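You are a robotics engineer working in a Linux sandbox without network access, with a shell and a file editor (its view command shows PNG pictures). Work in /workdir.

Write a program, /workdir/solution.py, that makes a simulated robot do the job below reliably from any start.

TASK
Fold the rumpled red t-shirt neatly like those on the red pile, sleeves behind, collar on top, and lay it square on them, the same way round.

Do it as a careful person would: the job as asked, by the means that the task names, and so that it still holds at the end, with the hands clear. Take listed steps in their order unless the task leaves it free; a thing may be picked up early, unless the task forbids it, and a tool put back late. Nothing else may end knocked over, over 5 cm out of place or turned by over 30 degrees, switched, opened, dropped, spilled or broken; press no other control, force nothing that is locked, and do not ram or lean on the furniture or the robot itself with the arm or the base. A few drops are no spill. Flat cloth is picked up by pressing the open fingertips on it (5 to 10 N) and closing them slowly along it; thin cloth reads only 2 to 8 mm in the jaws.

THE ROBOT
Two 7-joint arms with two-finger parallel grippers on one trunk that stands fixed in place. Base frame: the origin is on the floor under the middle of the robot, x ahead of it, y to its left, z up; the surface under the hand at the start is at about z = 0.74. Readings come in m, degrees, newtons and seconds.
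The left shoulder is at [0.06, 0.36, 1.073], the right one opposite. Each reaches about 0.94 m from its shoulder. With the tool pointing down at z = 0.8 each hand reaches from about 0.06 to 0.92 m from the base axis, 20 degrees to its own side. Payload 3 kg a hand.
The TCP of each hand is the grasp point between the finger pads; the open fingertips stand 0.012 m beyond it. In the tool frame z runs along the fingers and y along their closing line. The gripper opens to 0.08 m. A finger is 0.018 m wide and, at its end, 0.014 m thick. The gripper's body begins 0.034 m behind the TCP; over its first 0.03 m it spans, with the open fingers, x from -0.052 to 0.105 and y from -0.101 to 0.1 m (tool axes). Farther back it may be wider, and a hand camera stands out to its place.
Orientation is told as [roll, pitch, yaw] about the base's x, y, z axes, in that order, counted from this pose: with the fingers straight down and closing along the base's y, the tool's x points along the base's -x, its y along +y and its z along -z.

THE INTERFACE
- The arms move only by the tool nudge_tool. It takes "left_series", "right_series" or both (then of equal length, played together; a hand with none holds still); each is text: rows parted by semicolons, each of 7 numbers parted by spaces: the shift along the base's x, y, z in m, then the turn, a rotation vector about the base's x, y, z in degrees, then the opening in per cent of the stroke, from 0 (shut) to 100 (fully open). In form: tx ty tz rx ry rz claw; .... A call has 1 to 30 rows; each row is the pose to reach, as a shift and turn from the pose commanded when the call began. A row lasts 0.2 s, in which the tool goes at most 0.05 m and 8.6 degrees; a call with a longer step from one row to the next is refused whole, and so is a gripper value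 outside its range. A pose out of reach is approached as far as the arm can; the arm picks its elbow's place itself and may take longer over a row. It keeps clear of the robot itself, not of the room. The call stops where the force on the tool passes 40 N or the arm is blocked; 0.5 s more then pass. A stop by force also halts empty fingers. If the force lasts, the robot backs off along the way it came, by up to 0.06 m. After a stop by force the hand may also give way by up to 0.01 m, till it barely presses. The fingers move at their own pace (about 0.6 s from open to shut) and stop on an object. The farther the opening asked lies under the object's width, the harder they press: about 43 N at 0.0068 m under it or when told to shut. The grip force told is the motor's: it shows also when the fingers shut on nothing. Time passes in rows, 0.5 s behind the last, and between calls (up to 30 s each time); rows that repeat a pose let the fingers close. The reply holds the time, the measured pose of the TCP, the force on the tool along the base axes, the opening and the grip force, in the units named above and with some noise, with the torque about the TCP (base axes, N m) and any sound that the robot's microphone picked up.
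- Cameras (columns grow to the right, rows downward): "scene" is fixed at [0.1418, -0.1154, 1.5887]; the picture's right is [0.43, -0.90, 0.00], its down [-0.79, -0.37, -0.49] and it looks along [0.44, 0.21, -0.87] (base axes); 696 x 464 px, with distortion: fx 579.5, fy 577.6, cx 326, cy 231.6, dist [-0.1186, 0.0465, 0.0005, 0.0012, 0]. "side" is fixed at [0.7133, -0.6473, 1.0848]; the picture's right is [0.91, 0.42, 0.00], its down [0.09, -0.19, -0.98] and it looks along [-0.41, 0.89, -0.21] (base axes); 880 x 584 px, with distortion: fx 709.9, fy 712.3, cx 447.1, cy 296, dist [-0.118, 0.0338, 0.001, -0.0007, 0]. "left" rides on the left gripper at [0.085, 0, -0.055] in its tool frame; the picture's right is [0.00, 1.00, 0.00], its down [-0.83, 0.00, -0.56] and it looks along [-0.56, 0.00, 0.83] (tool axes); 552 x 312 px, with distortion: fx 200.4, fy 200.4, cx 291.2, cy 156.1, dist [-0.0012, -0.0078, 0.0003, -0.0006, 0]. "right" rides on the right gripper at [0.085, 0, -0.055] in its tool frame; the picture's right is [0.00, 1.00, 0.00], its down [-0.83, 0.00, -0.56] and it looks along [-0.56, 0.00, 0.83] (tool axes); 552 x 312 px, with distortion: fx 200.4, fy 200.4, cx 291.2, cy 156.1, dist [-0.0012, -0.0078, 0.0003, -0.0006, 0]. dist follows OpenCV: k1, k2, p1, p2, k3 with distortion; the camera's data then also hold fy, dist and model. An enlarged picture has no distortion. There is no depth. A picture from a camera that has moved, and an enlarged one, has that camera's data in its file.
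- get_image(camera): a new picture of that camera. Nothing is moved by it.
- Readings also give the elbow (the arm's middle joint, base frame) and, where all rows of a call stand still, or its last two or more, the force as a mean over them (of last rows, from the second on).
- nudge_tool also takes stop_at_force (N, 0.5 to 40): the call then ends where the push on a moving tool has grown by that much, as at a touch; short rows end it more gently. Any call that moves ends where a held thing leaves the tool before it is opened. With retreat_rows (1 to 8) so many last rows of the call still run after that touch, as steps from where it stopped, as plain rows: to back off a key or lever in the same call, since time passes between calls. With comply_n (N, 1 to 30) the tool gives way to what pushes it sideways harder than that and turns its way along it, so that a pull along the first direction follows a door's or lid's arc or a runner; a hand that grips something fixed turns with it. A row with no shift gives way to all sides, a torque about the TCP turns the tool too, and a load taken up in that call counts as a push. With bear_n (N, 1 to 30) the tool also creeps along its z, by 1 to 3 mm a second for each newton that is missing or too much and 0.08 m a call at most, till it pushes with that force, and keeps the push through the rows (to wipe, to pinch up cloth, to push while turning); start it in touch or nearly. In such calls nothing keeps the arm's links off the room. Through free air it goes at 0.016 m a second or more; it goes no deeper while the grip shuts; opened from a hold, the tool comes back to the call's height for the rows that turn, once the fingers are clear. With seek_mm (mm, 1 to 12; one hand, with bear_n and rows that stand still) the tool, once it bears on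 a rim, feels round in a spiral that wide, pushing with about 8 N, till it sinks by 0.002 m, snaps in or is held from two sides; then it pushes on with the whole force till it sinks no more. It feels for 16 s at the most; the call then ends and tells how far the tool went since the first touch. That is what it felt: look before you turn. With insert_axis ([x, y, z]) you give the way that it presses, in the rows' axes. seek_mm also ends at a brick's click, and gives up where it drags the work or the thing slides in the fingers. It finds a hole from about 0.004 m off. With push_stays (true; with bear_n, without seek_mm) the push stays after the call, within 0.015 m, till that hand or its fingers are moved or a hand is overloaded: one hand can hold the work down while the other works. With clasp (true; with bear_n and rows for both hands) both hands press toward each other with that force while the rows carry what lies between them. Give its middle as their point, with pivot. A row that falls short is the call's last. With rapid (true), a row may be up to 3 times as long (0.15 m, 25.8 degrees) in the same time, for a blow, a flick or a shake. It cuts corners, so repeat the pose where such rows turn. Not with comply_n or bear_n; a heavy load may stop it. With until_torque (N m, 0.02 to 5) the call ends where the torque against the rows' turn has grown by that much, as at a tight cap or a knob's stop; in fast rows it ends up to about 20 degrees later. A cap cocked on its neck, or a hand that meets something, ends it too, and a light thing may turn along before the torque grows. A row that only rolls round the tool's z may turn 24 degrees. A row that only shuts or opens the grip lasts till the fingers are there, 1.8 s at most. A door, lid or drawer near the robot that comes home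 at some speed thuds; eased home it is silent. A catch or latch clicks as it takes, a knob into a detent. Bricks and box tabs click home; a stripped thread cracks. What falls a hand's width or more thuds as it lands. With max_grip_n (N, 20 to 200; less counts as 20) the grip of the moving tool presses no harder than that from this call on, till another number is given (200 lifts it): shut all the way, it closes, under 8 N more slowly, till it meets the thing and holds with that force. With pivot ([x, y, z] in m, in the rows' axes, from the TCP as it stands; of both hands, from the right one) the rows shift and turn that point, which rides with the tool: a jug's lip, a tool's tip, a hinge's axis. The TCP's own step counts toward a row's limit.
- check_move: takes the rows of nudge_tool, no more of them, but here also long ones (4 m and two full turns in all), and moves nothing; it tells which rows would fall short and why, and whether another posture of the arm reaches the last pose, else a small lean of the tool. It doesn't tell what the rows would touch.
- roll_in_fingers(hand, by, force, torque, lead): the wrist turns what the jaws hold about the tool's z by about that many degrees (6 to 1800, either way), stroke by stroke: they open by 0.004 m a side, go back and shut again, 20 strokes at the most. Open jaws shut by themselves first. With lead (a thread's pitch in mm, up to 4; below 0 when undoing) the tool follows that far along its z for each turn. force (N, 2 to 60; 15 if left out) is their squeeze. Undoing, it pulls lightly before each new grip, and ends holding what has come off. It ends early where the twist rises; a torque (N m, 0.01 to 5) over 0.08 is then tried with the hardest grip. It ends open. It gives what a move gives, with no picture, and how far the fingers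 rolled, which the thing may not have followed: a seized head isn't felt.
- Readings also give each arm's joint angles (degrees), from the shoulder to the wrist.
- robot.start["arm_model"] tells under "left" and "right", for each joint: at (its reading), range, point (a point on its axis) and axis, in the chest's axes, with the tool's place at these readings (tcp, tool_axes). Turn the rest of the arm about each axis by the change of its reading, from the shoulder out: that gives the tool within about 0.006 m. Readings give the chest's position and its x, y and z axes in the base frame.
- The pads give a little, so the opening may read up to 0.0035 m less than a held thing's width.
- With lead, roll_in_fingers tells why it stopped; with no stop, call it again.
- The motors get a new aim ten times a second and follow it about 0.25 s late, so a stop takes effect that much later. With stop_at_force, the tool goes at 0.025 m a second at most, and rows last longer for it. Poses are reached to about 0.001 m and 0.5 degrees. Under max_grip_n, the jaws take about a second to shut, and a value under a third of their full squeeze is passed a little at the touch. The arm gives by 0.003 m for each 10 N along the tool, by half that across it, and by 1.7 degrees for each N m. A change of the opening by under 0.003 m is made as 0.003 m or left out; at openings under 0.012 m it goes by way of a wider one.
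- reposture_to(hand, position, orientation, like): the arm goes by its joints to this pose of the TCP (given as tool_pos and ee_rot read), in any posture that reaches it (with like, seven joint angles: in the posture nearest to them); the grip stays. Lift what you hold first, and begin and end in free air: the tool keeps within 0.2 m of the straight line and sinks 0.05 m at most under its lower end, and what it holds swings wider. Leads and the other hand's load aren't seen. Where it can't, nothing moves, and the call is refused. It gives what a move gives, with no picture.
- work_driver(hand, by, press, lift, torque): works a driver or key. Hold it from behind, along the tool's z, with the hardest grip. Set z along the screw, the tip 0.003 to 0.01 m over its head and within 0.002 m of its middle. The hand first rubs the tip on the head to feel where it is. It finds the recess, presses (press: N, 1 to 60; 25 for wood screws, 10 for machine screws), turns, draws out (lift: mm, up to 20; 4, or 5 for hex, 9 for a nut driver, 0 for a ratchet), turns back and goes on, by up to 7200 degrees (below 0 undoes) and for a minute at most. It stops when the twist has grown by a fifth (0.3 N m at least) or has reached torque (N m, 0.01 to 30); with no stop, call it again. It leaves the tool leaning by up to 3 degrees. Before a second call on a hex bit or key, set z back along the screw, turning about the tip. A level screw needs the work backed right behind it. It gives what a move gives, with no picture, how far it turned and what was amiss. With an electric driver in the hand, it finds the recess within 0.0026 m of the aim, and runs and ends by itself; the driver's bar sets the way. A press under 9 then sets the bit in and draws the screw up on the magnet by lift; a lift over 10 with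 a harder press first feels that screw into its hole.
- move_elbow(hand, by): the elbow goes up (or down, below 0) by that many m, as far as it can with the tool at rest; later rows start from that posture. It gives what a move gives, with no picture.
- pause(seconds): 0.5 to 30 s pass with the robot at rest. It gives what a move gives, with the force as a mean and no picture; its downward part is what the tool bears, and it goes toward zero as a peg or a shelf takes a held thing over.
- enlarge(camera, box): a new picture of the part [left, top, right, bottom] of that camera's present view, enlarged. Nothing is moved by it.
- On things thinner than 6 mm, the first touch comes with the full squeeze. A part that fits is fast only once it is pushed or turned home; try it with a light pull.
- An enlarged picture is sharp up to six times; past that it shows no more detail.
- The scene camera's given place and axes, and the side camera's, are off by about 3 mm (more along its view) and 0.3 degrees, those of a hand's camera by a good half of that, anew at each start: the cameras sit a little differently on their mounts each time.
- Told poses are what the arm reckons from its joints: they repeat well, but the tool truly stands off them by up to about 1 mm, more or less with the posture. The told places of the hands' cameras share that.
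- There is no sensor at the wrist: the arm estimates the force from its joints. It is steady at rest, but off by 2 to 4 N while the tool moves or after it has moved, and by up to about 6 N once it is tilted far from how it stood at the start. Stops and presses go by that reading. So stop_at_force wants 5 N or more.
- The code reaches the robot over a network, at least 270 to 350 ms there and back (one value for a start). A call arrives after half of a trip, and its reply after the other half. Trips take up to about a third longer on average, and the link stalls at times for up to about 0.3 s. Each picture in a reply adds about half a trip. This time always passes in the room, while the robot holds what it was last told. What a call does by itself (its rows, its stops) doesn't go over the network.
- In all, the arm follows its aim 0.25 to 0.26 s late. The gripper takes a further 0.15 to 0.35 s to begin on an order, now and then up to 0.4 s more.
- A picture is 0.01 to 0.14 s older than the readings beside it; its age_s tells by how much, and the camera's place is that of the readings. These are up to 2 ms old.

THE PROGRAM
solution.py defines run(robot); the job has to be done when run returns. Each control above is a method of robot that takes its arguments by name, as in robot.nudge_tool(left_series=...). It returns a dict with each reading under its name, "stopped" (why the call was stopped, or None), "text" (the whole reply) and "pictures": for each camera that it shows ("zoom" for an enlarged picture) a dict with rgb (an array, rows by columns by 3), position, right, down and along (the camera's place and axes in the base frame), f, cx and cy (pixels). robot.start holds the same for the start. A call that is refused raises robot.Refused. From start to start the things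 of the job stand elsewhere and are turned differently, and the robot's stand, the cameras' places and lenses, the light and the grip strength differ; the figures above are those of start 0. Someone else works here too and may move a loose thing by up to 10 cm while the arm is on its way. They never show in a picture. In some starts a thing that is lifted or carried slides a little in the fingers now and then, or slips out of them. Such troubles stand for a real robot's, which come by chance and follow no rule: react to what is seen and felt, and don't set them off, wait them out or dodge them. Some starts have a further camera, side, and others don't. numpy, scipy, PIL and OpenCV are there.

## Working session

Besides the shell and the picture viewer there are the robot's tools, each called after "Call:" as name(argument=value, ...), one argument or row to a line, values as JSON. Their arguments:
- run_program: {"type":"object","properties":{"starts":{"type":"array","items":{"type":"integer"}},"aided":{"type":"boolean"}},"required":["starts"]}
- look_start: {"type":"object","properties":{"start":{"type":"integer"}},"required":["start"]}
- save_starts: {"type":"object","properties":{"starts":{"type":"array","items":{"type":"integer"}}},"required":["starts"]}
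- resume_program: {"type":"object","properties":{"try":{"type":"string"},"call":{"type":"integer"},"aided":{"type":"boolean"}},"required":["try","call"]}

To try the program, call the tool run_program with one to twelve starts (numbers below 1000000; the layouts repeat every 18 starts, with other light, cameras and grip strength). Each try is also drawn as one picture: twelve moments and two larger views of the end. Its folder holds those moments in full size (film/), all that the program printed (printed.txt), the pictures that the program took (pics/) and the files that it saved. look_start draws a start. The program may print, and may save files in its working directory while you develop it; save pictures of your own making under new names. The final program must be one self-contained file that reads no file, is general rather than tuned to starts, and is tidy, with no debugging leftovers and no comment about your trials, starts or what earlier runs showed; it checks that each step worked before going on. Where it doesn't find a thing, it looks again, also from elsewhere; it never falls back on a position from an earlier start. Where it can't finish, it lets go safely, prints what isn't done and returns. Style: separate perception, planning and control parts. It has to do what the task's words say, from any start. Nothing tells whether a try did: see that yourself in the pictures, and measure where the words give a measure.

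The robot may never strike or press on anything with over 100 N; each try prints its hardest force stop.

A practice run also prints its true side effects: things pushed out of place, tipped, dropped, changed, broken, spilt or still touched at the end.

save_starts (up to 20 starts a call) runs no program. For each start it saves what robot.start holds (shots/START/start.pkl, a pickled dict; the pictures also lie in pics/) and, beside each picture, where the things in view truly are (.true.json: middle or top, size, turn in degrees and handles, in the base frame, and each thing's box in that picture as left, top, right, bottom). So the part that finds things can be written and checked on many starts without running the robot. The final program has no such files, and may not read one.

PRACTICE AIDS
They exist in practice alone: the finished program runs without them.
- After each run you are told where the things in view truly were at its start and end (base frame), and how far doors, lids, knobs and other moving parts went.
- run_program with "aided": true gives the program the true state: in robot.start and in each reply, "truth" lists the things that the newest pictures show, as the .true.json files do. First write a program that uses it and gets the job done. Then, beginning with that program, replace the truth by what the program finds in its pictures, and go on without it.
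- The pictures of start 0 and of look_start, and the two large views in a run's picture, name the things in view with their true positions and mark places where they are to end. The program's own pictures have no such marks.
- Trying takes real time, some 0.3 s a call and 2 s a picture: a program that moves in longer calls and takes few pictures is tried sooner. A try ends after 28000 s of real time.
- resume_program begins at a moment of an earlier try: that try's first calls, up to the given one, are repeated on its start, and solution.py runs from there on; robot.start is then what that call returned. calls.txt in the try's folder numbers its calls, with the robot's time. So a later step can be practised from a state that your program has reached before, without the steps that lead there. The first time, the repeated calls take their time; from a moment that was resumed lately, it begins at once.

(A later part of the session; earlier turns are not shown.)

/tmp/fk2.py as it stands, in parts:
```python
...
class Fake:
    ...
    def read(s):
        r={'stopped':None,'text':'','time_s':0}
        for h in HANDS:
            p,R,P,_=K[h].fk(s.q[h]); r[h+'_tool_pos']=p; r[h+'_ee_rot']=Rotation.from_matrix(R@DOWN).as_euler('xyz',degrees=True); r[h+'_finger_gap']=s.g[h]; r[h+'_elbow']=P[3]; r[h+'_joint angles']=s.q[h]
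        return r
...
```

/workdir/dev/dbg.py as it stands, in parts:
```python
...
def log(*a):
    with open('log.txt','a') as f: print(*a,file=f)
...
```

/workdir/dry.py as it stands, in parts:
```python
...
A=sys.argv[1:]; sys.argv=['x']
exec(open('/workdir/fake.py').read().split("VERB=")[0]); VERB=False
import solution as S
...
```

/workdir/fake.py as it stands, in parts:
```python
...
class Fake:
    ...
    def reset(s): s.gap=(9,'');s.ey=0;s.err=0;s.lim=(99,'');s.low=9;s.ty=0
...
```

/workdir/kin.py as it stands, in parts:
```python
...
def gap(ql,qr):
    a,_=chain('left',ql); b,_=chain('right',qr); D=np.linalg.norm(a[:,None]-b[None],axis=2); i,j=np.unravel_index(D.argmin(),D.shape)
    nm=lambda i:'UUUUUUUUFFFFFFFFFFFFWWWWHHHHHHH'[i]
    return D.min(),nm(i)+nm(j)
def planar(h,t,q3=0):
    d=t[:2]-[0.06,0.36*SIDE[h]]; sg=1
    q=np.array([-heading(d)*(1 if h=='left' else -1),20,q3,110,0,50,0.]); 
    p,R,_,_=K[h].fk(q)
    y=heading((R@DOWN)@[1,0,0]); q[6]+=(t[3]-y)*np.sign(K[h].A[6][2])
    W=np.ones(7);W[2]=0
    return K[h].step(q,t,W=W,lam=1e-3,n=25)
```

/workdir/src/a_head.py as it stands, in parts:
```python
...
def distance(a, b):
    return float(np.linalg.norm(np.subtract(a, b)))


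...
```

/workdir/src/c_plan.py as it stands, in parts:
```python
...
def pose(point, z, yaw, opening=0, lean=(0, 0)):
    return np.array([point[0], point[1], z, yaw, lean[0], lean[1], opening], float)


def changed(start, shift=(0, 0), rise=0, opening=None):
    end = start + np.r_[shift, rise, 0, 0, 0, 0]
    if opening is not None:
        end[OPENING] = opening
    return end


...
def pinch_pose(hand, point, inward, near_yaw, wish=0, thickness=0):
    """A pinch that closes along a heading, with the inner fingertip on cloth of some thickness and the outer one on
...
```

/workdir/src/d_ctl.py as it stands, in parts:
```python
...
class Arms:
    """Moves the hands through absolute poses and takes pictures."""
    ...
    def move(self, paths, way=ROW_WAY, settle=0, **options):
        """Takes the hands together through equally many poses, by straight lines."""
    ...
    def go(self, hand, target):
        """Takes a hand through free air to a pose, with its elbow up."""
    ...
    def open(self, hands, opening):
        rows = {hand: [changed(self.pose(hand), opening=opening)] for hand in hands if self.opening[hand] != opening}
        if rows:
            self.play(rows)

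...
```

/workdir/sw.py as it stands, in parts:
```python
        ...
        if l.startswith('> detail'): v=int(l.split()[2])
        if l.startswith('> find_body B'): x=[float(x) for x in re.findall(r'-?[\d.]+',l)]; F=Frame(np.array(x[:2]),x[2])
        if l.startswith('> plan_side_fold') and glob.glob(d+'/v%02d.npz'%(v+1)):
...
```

View /workdir/view/a.png

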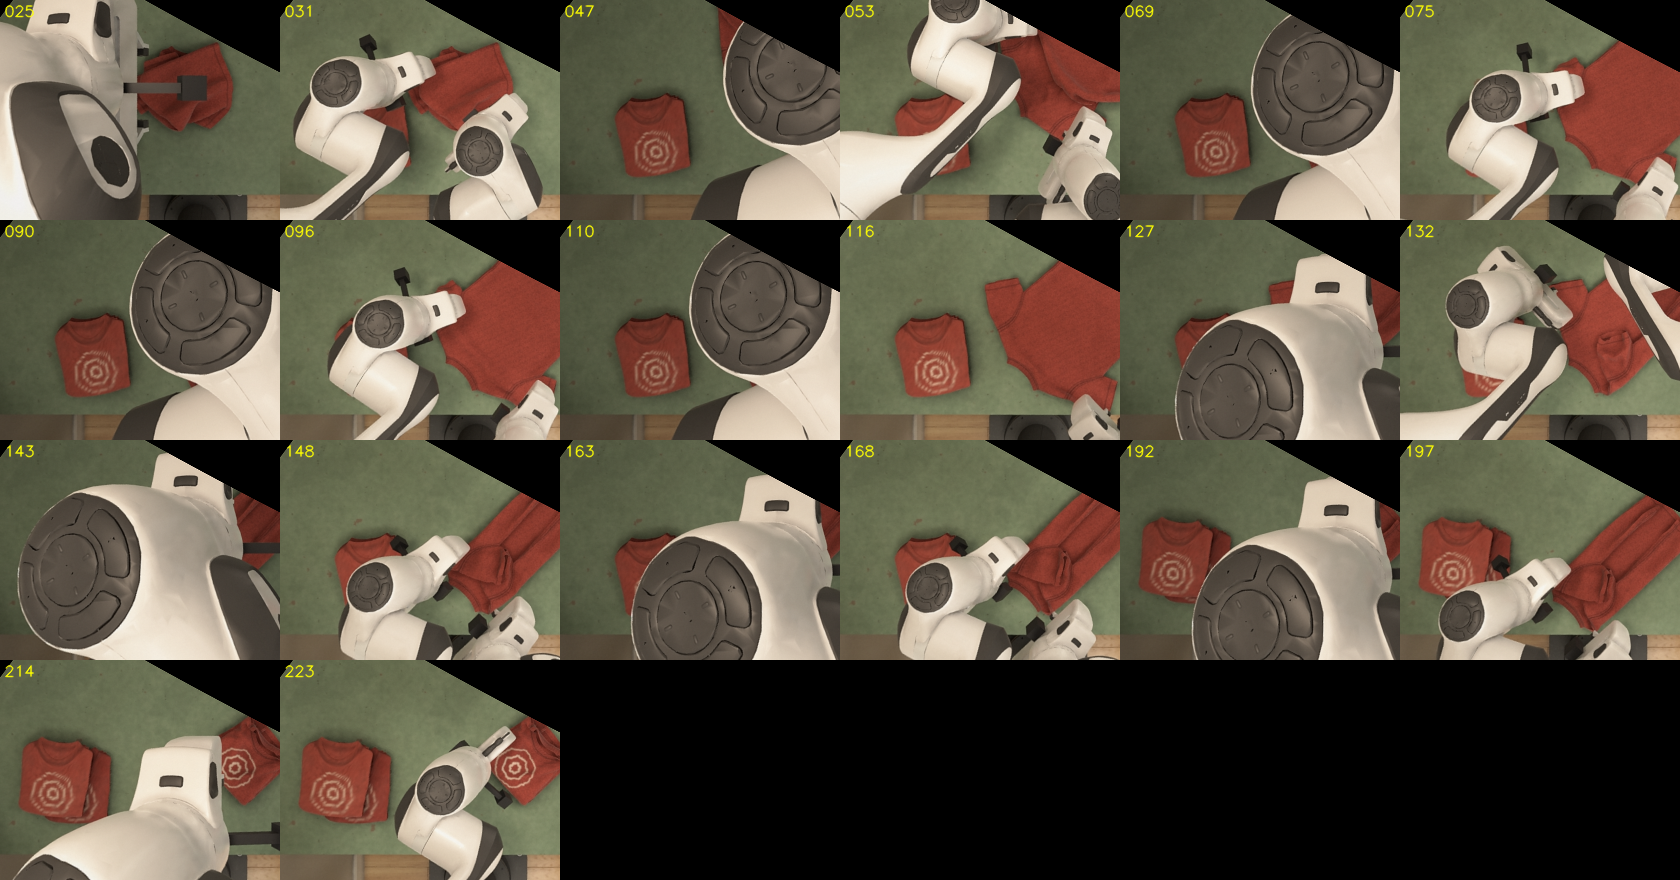

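```bash
cd /workdir && cat kin.py; python3 - <<'E'
exec(open('/workdir/kin.py').read())
import glob,re
out=[]
for d in sorted(glob.glob('runs/029_*')+glob.glob('runs/03*')):
    L=open(d+'/log.txt').read().split('\n'); plan=None
    for i,l in enumerate(L):
        if l.startswith('> plan_'): plan=l.split()[1][5:]
        if l.startswith('    l ') and L[i+1].startswith('    r '):
            q=[np.array([float(x) for x in L[i+k].split('| q')[1].split()]) for k in (0,1)]
            g=gap(*q); out.append((g[0],g[1],d[5:],plan,L[i-1][:14],q[0],q[1]))
for o in sorted([o for o in out if 'F' in o[1]],key=lambda o:o[0])[:25]: print('%.3f'%o[0],*o[1:])
print()
for o in [o for o in out if o[3]=='half_fold' and 'pinch' in o[4] and '033' in o[2]][1::2]: print('%.3f'%o[0],*o[1:])
E
```

```text
import numpy as np,pickle,re,glob
from scipy.spatial.transform import Rotation
exec(open('/workdir/src/a_head.py').read()); exec(open('/workdir/src/b_see.py').read()); exec(open('/workdir/src/c_plan.py').read())
ST=pickle.load(open('/workdir/shots/0/start.pkl','rb'))
DOWN=np.diag([-1.,1,-1])
class Kin:
    def __init__(s,hand):
        m=ST['arm_model'][hand]; s.at=np.array(m['at']); s.rng=np.array(m['range']); s.P=np.array(m['point'])+ST['chest position']; s.A=np.array(m['axis'])
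        s.tcp=np.array(m['tcp'])+ST['chest position']; s.R=np.array(m['tool_axes']).T
    def fk(s,q):
        R=np.eye(3); t=np.zeros(3); P=[];A=[]
        rs=Rotation.from_rotvec(s.A*np.radians(q-s.at)[:,None]).as_matrix()
        for p,a,r in zip(s.P,s.A,rs):
            P.append(R@p+t);A.append(R@a)
            t=t+R@(p-r@p); R=R@r
        return R@s.tcp+t,R@s.R,np.array(P),np.array(A)
    def jac(s,q):
        p,R,P,A=s.fk(q); return p,R,np.vstack([np.cross(A,p-P).T,A.T])
    def step(s,q,target,W=np.ones(7),lam=1e-4,n=3,wr=1.0):
        Rt=rotation(target).as_matrix()@DOWN
        for _ in range(n):
            p,R,J=s.jac(q); e=np.r_[target[:3]-p,Rotation.from_matrix(Rt@R.T).as_rotvec()*wr]; J=J*np.r_[1,1,1,wr,wr,wr][:,None]
            q=q+np.degrees(W*(J.T@np.linalg.solve((J*W)@J.T+lam*np.eye(6),e)))
        return q
K={h:Kin(h) for h in HANDS}
def parse(d):
    out={'left':[],'right':[]}; tag=None
    for l in open(d+'/log.txt'):
        if l.startswith('['): tag=l.split()[0]; stop='stopped' in l
        elif re.match(r'    [lr] ',l):
            a=l[6:].split('|'); h='left' if l[4]=='l' else 'right'
            out[h].append((tag,stop,np.r_[[float(x) for x in a[0].split()],[float(x) for x in a[1].split()],0],np.array([float(x) for x in a[5].split()[1:]])))
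    return out
def chain(h,q,n=7):
    p,R,P,A=K[h].fk(q); top=P[6]-0.107*R[:,2]
    pts=[P[1],P[3],P[4],top,p-0.06*R[:,2]]
    return np.vstack([np.linspace(a,b,k) for a,b,k in zip(pts,pts[1:],(8,12,4,7))]),P
def gap(ql,qr):
    a,_=chain('left',ql); b,_=chain('right',qr); D=np.linalg.norm(a[:,None]-b[None],axis=2); i,j=np.unravel_index(D.argmin(),D.shape)
    nm=lambda i:'UUUUUUUUFFFFFFFFFFFFWWWWHHHHHHH'[i]
    return D.min(),nm(i)+nm(j)
def planar(h,t,q3=0):
    d=t[:2]-[0.06,0.36*SIDE[h]]; sg=1
    q=np.array([-heading(d)*(1 if h=='left' else -1),20,q3,110,0,50,0.]); 
    p,R,_,_=K[h].fk(q)
    y=heading((R@DOWN)@[1,0,0]); q[6]+=(t[3]-y)*np.sign(K[h].A[6][2])
    W=np.ones(7);W[2]=0
    return K[h].step(q,t,W=W,lam=1e-3,n=25)
0.157 WF 032_start211 side_hang [open/take] t= [ 58.  37.  -6. 102. -17.  34.  73.] [  10.   46.    1.   83.   -1.   51. -156.]
0.161 FH 033_start219 half_fold [pinch/take] t [  28.   23.   -0.  146.   53.   14. -154.] [ 67.  32. -14. 135. -40.  -2.  46.]
0.163 FH 033_start219 half_fold [pinch/take] t [  20.   23.    6.  147.   47.   12. -152.] [ 68.  32. -13. 134. -38.  -0.  47.]
0.163 FH 029_start3 half_fold [pinch/take] t [  21.   25.    5.  143.   39.   14. -148.] [ 63.  33. -11. 133. -39.   1.  49.]
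0.163 FH 033_start228 half_fold [pinch/take] t [  28.   24.   -3.  144.   49.   16. -156.] [ 65.  33. -12. 132. -39.   0.  47.]
0.165 FH 033_start219 half_fold [pinch/take] t [  21.   22.    5.  148.   47.   13. -153.] [ 69.  32. -14. 134. -40.   0.  51.]
0.167 FH 033_start219 half_fold [pinch/take] t [  21.   22.    5.  148.   46.   13. -151.] [ 67.  31. -13. 135. -38.   0.  47.]
0.167 WF 032_start211 side_hang [pinch/take] t [ 57.  48.  -6.  98. -20.  27.  76.] [  10.   56.    2.   80.   -2.   44. -156.]
0.168 FH 029_start3 half_fold [pinch/take] t [  21.   24.    4.  143.   38.   15. -147.] [ 64.  32. -12. 133. -40.   2.  49.]
0.168 FH 033_start228 half_fold [pinch/take] t [  29.   23.   -4.  144.   48.   17. -155.] [ 64.  32. -12. 133. -39.   1.  47.]
0.170 FH 033_start219 half_fold [pinch/take] t [  21.   21.    5.  148.   48.   13. -153.] [ 69.  31. -14. 135. -40.   1.  51.]
0.172 FH 033_start219 half_fold [pinch/take] t [  28.   23.   -1.  145.   49.   15. -152.] [ 66.  31. -14. 136. -40.  -1.  46.]
0.172 FH 033_start229 half_fold [pinch/take] t [  27.   23.    3.  145.   46.   14. -148.] [ 72.  30. -20. 140. -38.  -4.  48.]
0.172 FH 033_start219 half_fold [pinch/take] t [  28.   22.   -1.  146.   51.   15. -153.] [ 66.  31. -13. 136. -40.  -1.  46.]
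0.174 FH 033_start219 half_fold [pinch/take] t [  27.   24.    0.  144.   49.   14. -152.] [ 66.  32. -14. 136. -39.  -2.  45.]
0.174 FH 033_start219 half_fold [pinch/take] t [  27.   24.    0.  144.   50.   14. -153.] [ 67.  32. -14. 136. -40.  -2.  47.]
0.175 FH 033_start229 half_fold [pinch/take] t [  27.   24.    3.  144.   46.   13. -149.] [ 72.  31. -20. 140. -38.  -5.  48.]
0.175 WF 032_start211 side_hang [pinch/take] t [ 57.  48.  -6.  99. -20.  27.  76.] [  10.   56.    2.   80.   -2.   44. -156.]
0.175 FH 033_start219 half_fold [pinch/take] t [  28.   24.   -1.  144.   50.   15. -153.] [ 67.  32. -15. 136. -41.  -2.  47.]
0.177 FH 033_start222 half_fold [pinch/take] t [  28.   24.    4.  144.   44.   12. -145.] [ 71.  31. -22. 141. -45.  -6.  52.]
0.178 FH 033_start219 half_fold [pinch/take] t [  28.   23.   -1.  144.   48.   15. -151.] [ 67.  31. -15. 137. -39.  -2.  46.]
0.178 FH 033_start219 half_fold [pinch/take] t [  28.   23.   -2.  145.   49.   16. -152.] [ 66.  31. -14. 136. -41.  -2.  47.]
0.184 FH 029_start13 half_fold [pinch/take] t [  21.   25.    6.  141.   36.   15. -145.] [ 65.  31. -15. 137. -46.  -2.  53.]
0.184 WF 033_start223 side_fold [open/take] t= [ 58.  37.  -4. 105.  -8.  25.  30.] [   6.   36.    2.  101.   -2.   43. -139.]
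0.189 WF 029_start7 side_fold [open/pinch] t [ 59.  37.  -4. 105. -10.  26.  34.] [   6.   36.    2.  100.   -1.   43. -141.]

0.178 HH 033_start218 half_fold [pinch/take] t [  20.   31.   14.  135.   16.   13. -116.] [ 77.  34. -38. 146. -58. -19.  57.]
0.174 FH 033_start219 half_fold [pinch/take] t [  27.   24.    0.  144.   49.   14. -152.] [ 66.  32. -14. 136. -39.  -2.  45.]
0.174 FH 033_start219 half_fold [pinch/take] t [  27.   24.    0.  144.   50.   14. -153.] [ 67.  32. -14. 136. -40.  -2.  47.]
0.175 FH 033_start219 half_fold [pinch/take] t [  28.   24.   -1.  144.   50.   15. -153.] [ 67.  32. -15. 136. -41.  -2.  47.]
0.161 FH 033_start219 half_fold [pinch/take] t [  28.   23.   -0.  146.   53.   14. -154.] [ 67.  32. -14. 135. -40.  -2.  46.]
0.163 FH 033_start219 half_fold [pinch/take] t [  20.   23.    6.  147.   47.   12. -152.] [ 68.  32. -13. 134. -38.  -0.  47.]
0.165 FH 033_start219 half_fold [pinch/take] t [  21.   22.    5.  148.   47.   13. -153.] [ 69.  32. -14. 134. -40.   0.  51.]
0.191 HH 033_start222 half_fold [pinch/take] t [  21.   26.    8.  142.   36.   13. -140.] [ 72.  31. -23. 142. -41.  -8.  49.]
0.172 HH 033_start222 half_fold [pinch/take] t [  23.   24.    8.  143.   38.   13. -141.] [ 70.  31. -22. 140. -48.  -7.  55.]
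0.177 FH 033_start222 half_fold [pinch/take] t [  28.   24.    4.  144.   44.   12. -145.] [ 71.  31. -22. 141. -45.  -6.  52.]
0.161 HH 033_start223 half_fold [pinch/take] t [  22.   33.   10.  128.   19.   15. -107.] [ 24.  31.   5. 137. -39.   1.   6.]
0.160 HH 033_start224 half_fold [pinch/take] t [  24.   28.   12.  138.   26.   13. -127.] [ 76.  32. -32. 146. -48. -13.  55.]
0.165 HH 033_start224 half_fold [pinch/take] t [  25.   28.   11.  139.   27.   12. -127.] [ 75.  32. -32. 145. -55. -12.  61.]
0.182 HH 033_start225 half_fold [pinch/take] t [   8.   30.   11.  135.   20.   18. -138.] [ 56.  34.  -8. 129. -34.   3.  42.]
0.192 HH 033_start226 half_fold [pinch/take] t [  10.   28.   10.  137.   23.   16. -138.] [ 58.  34.  -9. 131. -35.   1.  40.]
0.184 HH 033_start226 half_fold [pinch/take] t [  10.   28.   10.  138.   25.   16. -139.] [ 57.  34.  -9. 130. -38.   2.  42.]
0.163 FH 033_start228 half_fold [pinch/take] t [  28.   24.   -3.  144.   49.   16. -156.] [ 65.  33. -12. 132. -39.   0.  47.]
0.175 FH 033_start229 half_fold [pinch/take] t [  27.   24.    3.  144.   46.   13. -149.] [ 72.  31. -20. 140. -38.  -5.  48.]
0.183 HH 033_start231 half_fold [pinch/take] t [  22.   27.   13.  140.   29.   11. -128.] [ 78.  31. -34. 149. -45. -15.  50.]
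0.167 HH 033_start232 half_fold [pinch/take] t [  27.   32.   11.  130.   19.   16. -118.] [ 78.  35. -43. 148. -60. -22.  60.]
0.177 HH 033_start232 half_fold [pinch/take] t [  26.   32.   11.  131.   20.   15. -118.] [ 73.  31. -34. 152. -41. -19.  41.]
0.167 HH 033_start232 half_fold [pinch/take] t [  25.   27.   13.  141.   28.   11. -128.] [ 83.  30. -33. 152. -34. -15.  46.]
```

```bash
cd /workdir && cat > /tmp/t1.py <<'E'
import sys; sys.argv=['x']; __name__='m'
exec(open('/workdir/fake.py').read())
print('q6 elbow-up, rows rho, cols lean'); 
for z in (0.76,0.85):
  for rho in (0.3,0.34,0.38,0.42,0.46,0.5,0.54):
    print(z,rho,[int(planar('left',pose((0.06+rho,0.36),z,0,0,(l,0)))[5]) for l in (-10,0,5,10,15,20)])
for name,l,r in (('219',(0.456,0.185),(0.348,0.077)),('225',(0.522,0.185),(0.414,0.077)),('231',(0.447,0.088),(0.339,-0.02)),('232',(0.434,0.073),(0.326,-0.035))):
  l,r=np.array(l),np.array(r); u=(l-r)/distance(l,r); m=(l+r)/2
  for span,al,ar,toe in ((0.153,10,15,0),(0.138,10,15,0),(0.138,5,15,0),(0.138,0,15,0),(0.138,10,10,0),(0.138,10,5,0),(0.138,10,10,20),(0.138,15,10,20),(0.138,10,10,35),(0.138,15,5,35)):
    F=Fake(3); A=Arms(F)
    P={'left':pinch_pose('left',m+u*span/2,-45-toe,-135,al,0.004),'right':pinch_pose('right',m-u*span/2,-45,45,ar,0.004)}
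    for h in ('right','left'): A.go(h,changed(P[h],rise=0.09))
    F.reset(); A.move({h:[P[h]] for h in P},way=0.02)
    print(name,span,al,ar,toe,'%.3f %s'%F.gap,F.q['left'][4:6].round(),F.q['right'][4:6].round())
E
python3 /tmp/t1.py
```

```text
q6 elbow-up, rows rho, cols lean
0.76 0.3 [11, -4, -13, -23, -33, -43]
0.76 0.34 [15, 0, -8, -17, -27, -36]
0.76 0.38 [19, 4, -4, -12, -21, -30]
0.76 0.42 [23, 8, 0, -8, -16, -25]
0.76 0.46 [27, 12, 4, -3, -11, -20]
0.76 0.5 [31, 16, 8, 0, -7, -15]
0.76 0.54 [36, 20, 13, 5, -2, -10]
0.85 0.3 [31, 17, 9, 1, -7, -18]
0.85 0.34 [32, 18, 10, 2, -6, -15]
0.85 0.38 [34, 20, 12, 4, -3, -12]
0.85 0.42 [36, 22, 14, 6, -1, -9]
0.85 0.46 [39, 24, 17, 9, 1, -6]
0.85 0.5 [42, 27, 20, 12, 4, -3]
0.85 0.54 [45, 31, 23, 15, 8, 0]
219 0.153 10 15 0 0.176 FH [36. 13.] [-20.  -1.]
219 0.138 10 15 0 0.162 FH [37. 13.] [-18.  -1.]
219 0.138 5 15 0 0.159 FH [26.  7.] [-18.  -1.]
219 0.138 0 15 0 0.154 HH [8. 3.] [-18.  -1.]
219 0.138 10 10 0 0.147 FW [37. 13.] [-16.   7.]
219 0.138 10 5 0 0.131 FW [37. 13.] [-11.  15.]
219 0.138 10 10 20 0.156 FW [28. 18.] [-16.   7.]
219 0.138 15 10 20 0.165 HH [31. 24.] [-16.   7.]
219 0.138 10 10 35 0.160 HH [22. 21.] [-16.   7.]
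219 0.138 15 5 35 0.155 FW [23. 28.] [-11.  15.]
225 0.153 10 15 0 0.179 HH [23. 19.] [-12.   2.]
225 0.138 10 15 0 0.164 HH [24. 18.] [-12.   2.]
225 0.138 5 15 0 0.159 HH [16. 13.] [-12.   2.]
225 0.138 0 15 0 0.154 HH [5. 9.] [-12.   2.]
225 0.138 10 10 0 0.157 FH [24. 18.] [-11.  10.]
225 0.138 10 5 0 0.140 FW [24. 18.] [-9. 18.]
225 0.138 10 10 20 0.160 HH [19. 23.] [-11.  10.]
225 0.138 15 10 20 0.165 HH [22. 30.] [-11.  10.]
225 0.138 10 10 35 0.160 HH [16. 27.] [-11.  10.]
225 0.138 15 5 35 0.159 FW [17. 34.] [-9. 18.]
231 0.153 10 15 0 0.179 HH [30. 13.] [-51. -13.]
231 0.138 10 15 0 0.164 HH [30. 12.] [-43. -12.]
231 0.138 5 15 0 0.159 HH [17.  9.] [-43. -12.]
231 0.138 0 15 0 0.154 HH [2. 7.] [-43. -12.]
231 0.138 10 10 0 0.159 HH [30. 12.] [-31.  -3.]
231 0.138 10 5 0 0.154 FW [30. 12.] [-21.   5.]
231 0.138 10 10 20 0.160 HH [26. 18.] [-31.  -3.]
231 0.138 15 10 20 0.165 HH [30. 24.] [-31.  -3.]
231 0.138 10 10 35 0.160 HH [21. 22.] [-31.  -3.]
231 0.138 15 5 35 0.159 HH [24. 29.] [-21.   5.]
232 0.153 10 15 0 0.176 HH [30. 12.] [-111.   -2.]
232 0.138 10 15 0 0.164 HH [31. 12.] [-67. -19.]
232 0.138 5 15 0 0.159 HH [17.  8.] [-67. -19.]
232 0.138 0 15 0 0.153 HH [2. 6.] [-67. -19.]
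232 0.138 10 10 0 0.159 HH [31. 12.] [-41.  -4.]
232 0.138 10 5 0 0.154 HH [31. 12.] [-25.   3.]
232 0.138 10 10 20 0.160 HH [26. 17.] [-41.  -4.]
232 0.138 15 10 20 0.165 HH [32. 23.] [-41.  -4.]
232 0.138 10 10 35 0.160 HH [22. 21.] [-41.  -4.]
232 0.138 15 5 35 0.159 HH [25. 28.] [-25.   3.]
```

```bash
cd /workdir && sed -i 's/find_body B/find_(?:open|folded)_body B/' sw.py fv.py && cat sw.py && python3 sw.py '033_*'
```

```text
# sw.py runs : side-fold statistics in the frame of each fold
import sys,re,glob
exec(open('/workdir/kin.py').read())
def load_view(f):
    z=np.load(f); v=TopView.__new__(TopView); v.low=z['low']; v.cell=0.001; v.rgb=z['rgb'].astype(np.float32); v.red=z['red']; v.table=z['table']; return v
def G(f): return max(load_view(f).garments(),key=lambda g:g.area)
def edge(g,F,side,al):
    l=F.local(g.outline); return [np.max(side*l[np.abs(l[:,0]-a)<0.012,1]) if (np.abs(l[:,0]-a)<0.012).any() else np.nan for a in al]
AL=(-0.05,-0.12,-0.19,-0.27,-0.36)
for pat in sys.argv[1:]:
  for d in sorted(glob.glob('runs/'+pat)):
    L=open(d+'/log.txt').read().split('\n'); F0=None; n=0
    for i,l in enumerate(L):
        if l.startswith('> detail'): v=int(l.split()[2])
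        if l.startswith('> find_(?:open|folded)_body B'): x=[float(x) for x in re.findall(r'-?[\d.]+',l)]; F=Frame(np.array(x[:2]),x[2])
        if l.startswith('> plan_side_fold') and glob.glob(d+'/v%02d.npz'%(v+1)):
            if F0 is None: F0=F
            p=[F0.local([float(x) for x in m.split()][:2]) for m in re.findall(r'[lr]:\(([^)]*)\)',l)[:2]]; side=int(np.sign(p[0][1]))
            try: j=next(j for j in range(i,len(L)) if L[j].startswith('[fold'))
            except StopIteration: continue
            e=[F0.local([float(x) for x in L[j+k].split()[1:3]]) for k in (1,2)]; gap=[re.search(r'gap (\S+)',L[j+k]).group(1) for k in (1,2)]
            g=G(d+'/v%02d.npz'%(v+1)); f=lambda a:' '.join('%4.0f'%(x*1e3) for x in a)
            print(d[5:].ljust(12),'%2d'%side,'sl',f([p[0][0],side*p[0][1],side*e[0][1]]),gap[0],'hem',f([p[1][0],side*p[1][1],side*e[1][1]]),gap[1],'| edge',f(edge(g,F0,side,AL)),'| other',f(edge(g,F0,-side,AL)))
            n+=1
            if n==2: breakTraceback (most recent call last):
  File "/workdir/sw.py", line 17, in <module>
    if F0 is None: F0=F
                      ^
NameError: name 'F' is not defined. Did you mean: 'F0'?
```

```bash
cd /workdir && sed -i "s/l.startswith('> find_(?:open|folded)_body B')/re.match('> find_(?:open|folded)_body B',l)/; s/startswith('\[fold')/startswith('[carry_out')/" sw.py fv.py && sed -i 's/e=\[F0.local(\[float(x) for x in L\[j+k\].split()\[1:3\]\]) for k in (1,2)\]; gap=.*/e=p; gap="  "/' sw.py && python3 sw.py '033_*' | cut -c1-16,58-
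```

```text
033_start218  1 | edge   88   86   87   90   90 | other  154  210  157  134  135
033_start218 -1 | edge   79   86   90   92   86 | other   89   89   86   85   84
033_start219  1 | edge   88   87   87   88   87 | other  165  209  134  132  134
033_start219 -1 | edge   77   79   80   83   82 | other   97   94   91   87   83
033_start222  1 | edge   87   87   87   89   89 | other  175  219  138  136  138
033_start222 -1 | edge   82   83   85   84   79 | other   92   91   87   85   80
033_start223  1 | edge   95   93   92   95   95 | other  158  209  133  130  131
033_start223 -1 | edge   64   73   82   83   79 | other  110  108  102   95   89
033_start224  1 | edge   85   85   86   91   95 | other  165  227  142  137  132
033_start224 -1 | edge   68   73   77   82   81 | other   91   93   88   88   88
033_start225  1 | edge  102  100   94   92   83 | other  169  216  140  139  140
033_start225 -1 | edge   62   66   69   75   73 | other  111  112  104   99   84
033_start226  1 | edge   88   88   88   91   92 | other  172  226  143  140  137
033_start226 -1 | edge   76   73   72   72   66 | other  103  103  100   98   93
033_start228  1 | edge   95   96   94   94   93 | other  174  203  132  132  133
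033_start228 -1 | edge   73   76   82   86   85 | other   98  101   94   90   85
033_start229  1 | edge   95   94   94   96   98 | other  159  206  134  133  128
033_start229 -1 | edge   67   72   78   78   71 | other  101  102  101   99   98
033_start231  1 | edge   99   96   97   97   96 | other  162  206  133  131  132
033_start231 -1 | edge   65   70   76   81   81 | other  110  108  102   96   90
033_start232  1 | edge   94   94   93   93   92 | other  158  214  134  129  128
033_start232 -1 | edge   79   80   81   83   77 | other   92   94   90   89   86
```

```bash
cd /workdir && python3 vv.py 6 0.52 '033_start241:3-7' '033_start223:3-5' '029_start7:4-7' ; grep '^> ' runs/033_start241/log.txt | grep -v swapped | cut -c1-190; python3 fake.py -v 7 | head -14
```

```text
(513, 1448, 3)
> find_site S[0.4600 1.1 -0.4250 0.3025]
> detail 1 G((0.687 -0.019) a0.043 p0.0)
> detail 2 G((0.775 0.398) a0.030 p27.2)
> measure_packet P[F[(0.687 0.373) 15.6] 0.1894 0.1695 0.0017]
> detail 3 G((0.687 -0.019) a0.043 p0.0)
> measure_packet None
> find_open_body None
> find_folded_body None
> find_top None
> find_cuff_and_hem t[C[(0.713 0.130) -161.5 -71.5] C[(0.578 -0.074) -52.6 37.4]]
> plan_side_hang M[{l:(0.704 0.121 0.758 -161.454 0.000 -0.000 42.000), r:(0.590 -0.075 0.758 37.420 0.000 0.000 42.000)} {l:l[(0.415 -0.050 1.210 -70.000 0.000 -0.000 0.000) (0.415 -0.050 1
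> detail 4 G((0.706 -0.069) a0.098 p0.0)
> find_open_body None
> find_folded_body None
> find_top T[F[(0.622 0.083) 118.1] (-0.058 0.151) {-1:E[(0.780 0.105) 97.4], 1:E[(0.513 -0.033) 155.5]}]
> plan_shoulder_hang M[{l:(0.781 0.100 0.758 -172.587 0.000 -0.000 42.000), r:(0.519 -0.035 0.758 65.470 6.228 13.646 42.000)} {l:l[(0.900 -0.039 1.110 -121.000 58.708 -27.900 0.000) (0.900 
> detail 5 G((0.634 -0.065) a0.112 p0.0)
> find_open_body B[F[(0.466 0.037) 148.8] t[] True False]
> plan_shoulder_hang M[{l:(0.558 0.100 0.758 -139.885 -7.648 -6.443 42.000), r:(0.470 -0.069 0.758 97.785 -1.354 9.908 42.000)} {l:l[(0.880 -0.090 1.137 -121.000 56.976 -31.285 0.000) (0.880
> detail 6 G((0.620 -0.065) a0.101 p0.0)
> find_open_body B[F[(0.451 0.057) 144.4] t[] False False]
> plan_shoulder_hang M[{l:(0.552 0.113 0.758 -136.891 -7.300 -6.834 42.000), r:(0.470 -0.050 0.758 77.187 2.218 9.751 42.000)} {l:l[(0.878 -0.093 1.137 -121.000 56.854 -31.506 0.000) (0.878 
> detail 7 G((0.615 -0.072) a0.095 p0.0)
> find_open_body None
> find_folded_body None
> find_top None
> find_cuff_and_hem None
   look    gap 0.318 WW ey 0.37 ty 0.46 err 0.000 lim 34 l4 low 0.288
  !pass1   gap 0.215 HH ey 0.37 ty 0.43 err 0.000 lim 23 l2 low 0.011
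   look    gap 0.310 HH ey 0.37 ty 0.43 err 0.000 lim 34 l4 low 0.101
7 [ 0.46  1.16 -0.4   0.29] lay1 [ 0.415 -0.05 ] 20 lay2 [0.475 0.04 ] 149
   pass2   gap 0.267 HH ey 0.37 ty 0.43 err 0.000 lim 25 r4 low 0.024
   look    gap 0.291 FW ey 0.38 ty 0.43 err 0.000 lim 25 r4 low 0.146
   rehang  gap 0.198 HH ey 0.37 ty 0.43 err 0.000 lim 31 r4 low 0.052
   look    gap 0.213 WW ey 0.37 ty 0.43 err 0.000 lim 31 r4 low 0.146
   rehang  gap 0.270 HH ey 0.37 ty 0.43 err 0.000 lim 26 r4 low 0.052
   look    gap 0.293 WW ey 0.37 ty 0.43 err 0.000 lim 26 r4 low 0.146
  !side1   gap 0.176 WF ey 0.38 ty 0.43 err 0.000 lim 34 l4 low 0.024
   look    gap 0.257 HF ey 0.37 ty 0.43 err 0.000 lim 34 l4 low 0.122
   room 0.122 14
   side-1  gap 0.217 HH ey 0.37 ty 0.43 err 0.000 lim 25 r2 low 0.024
```

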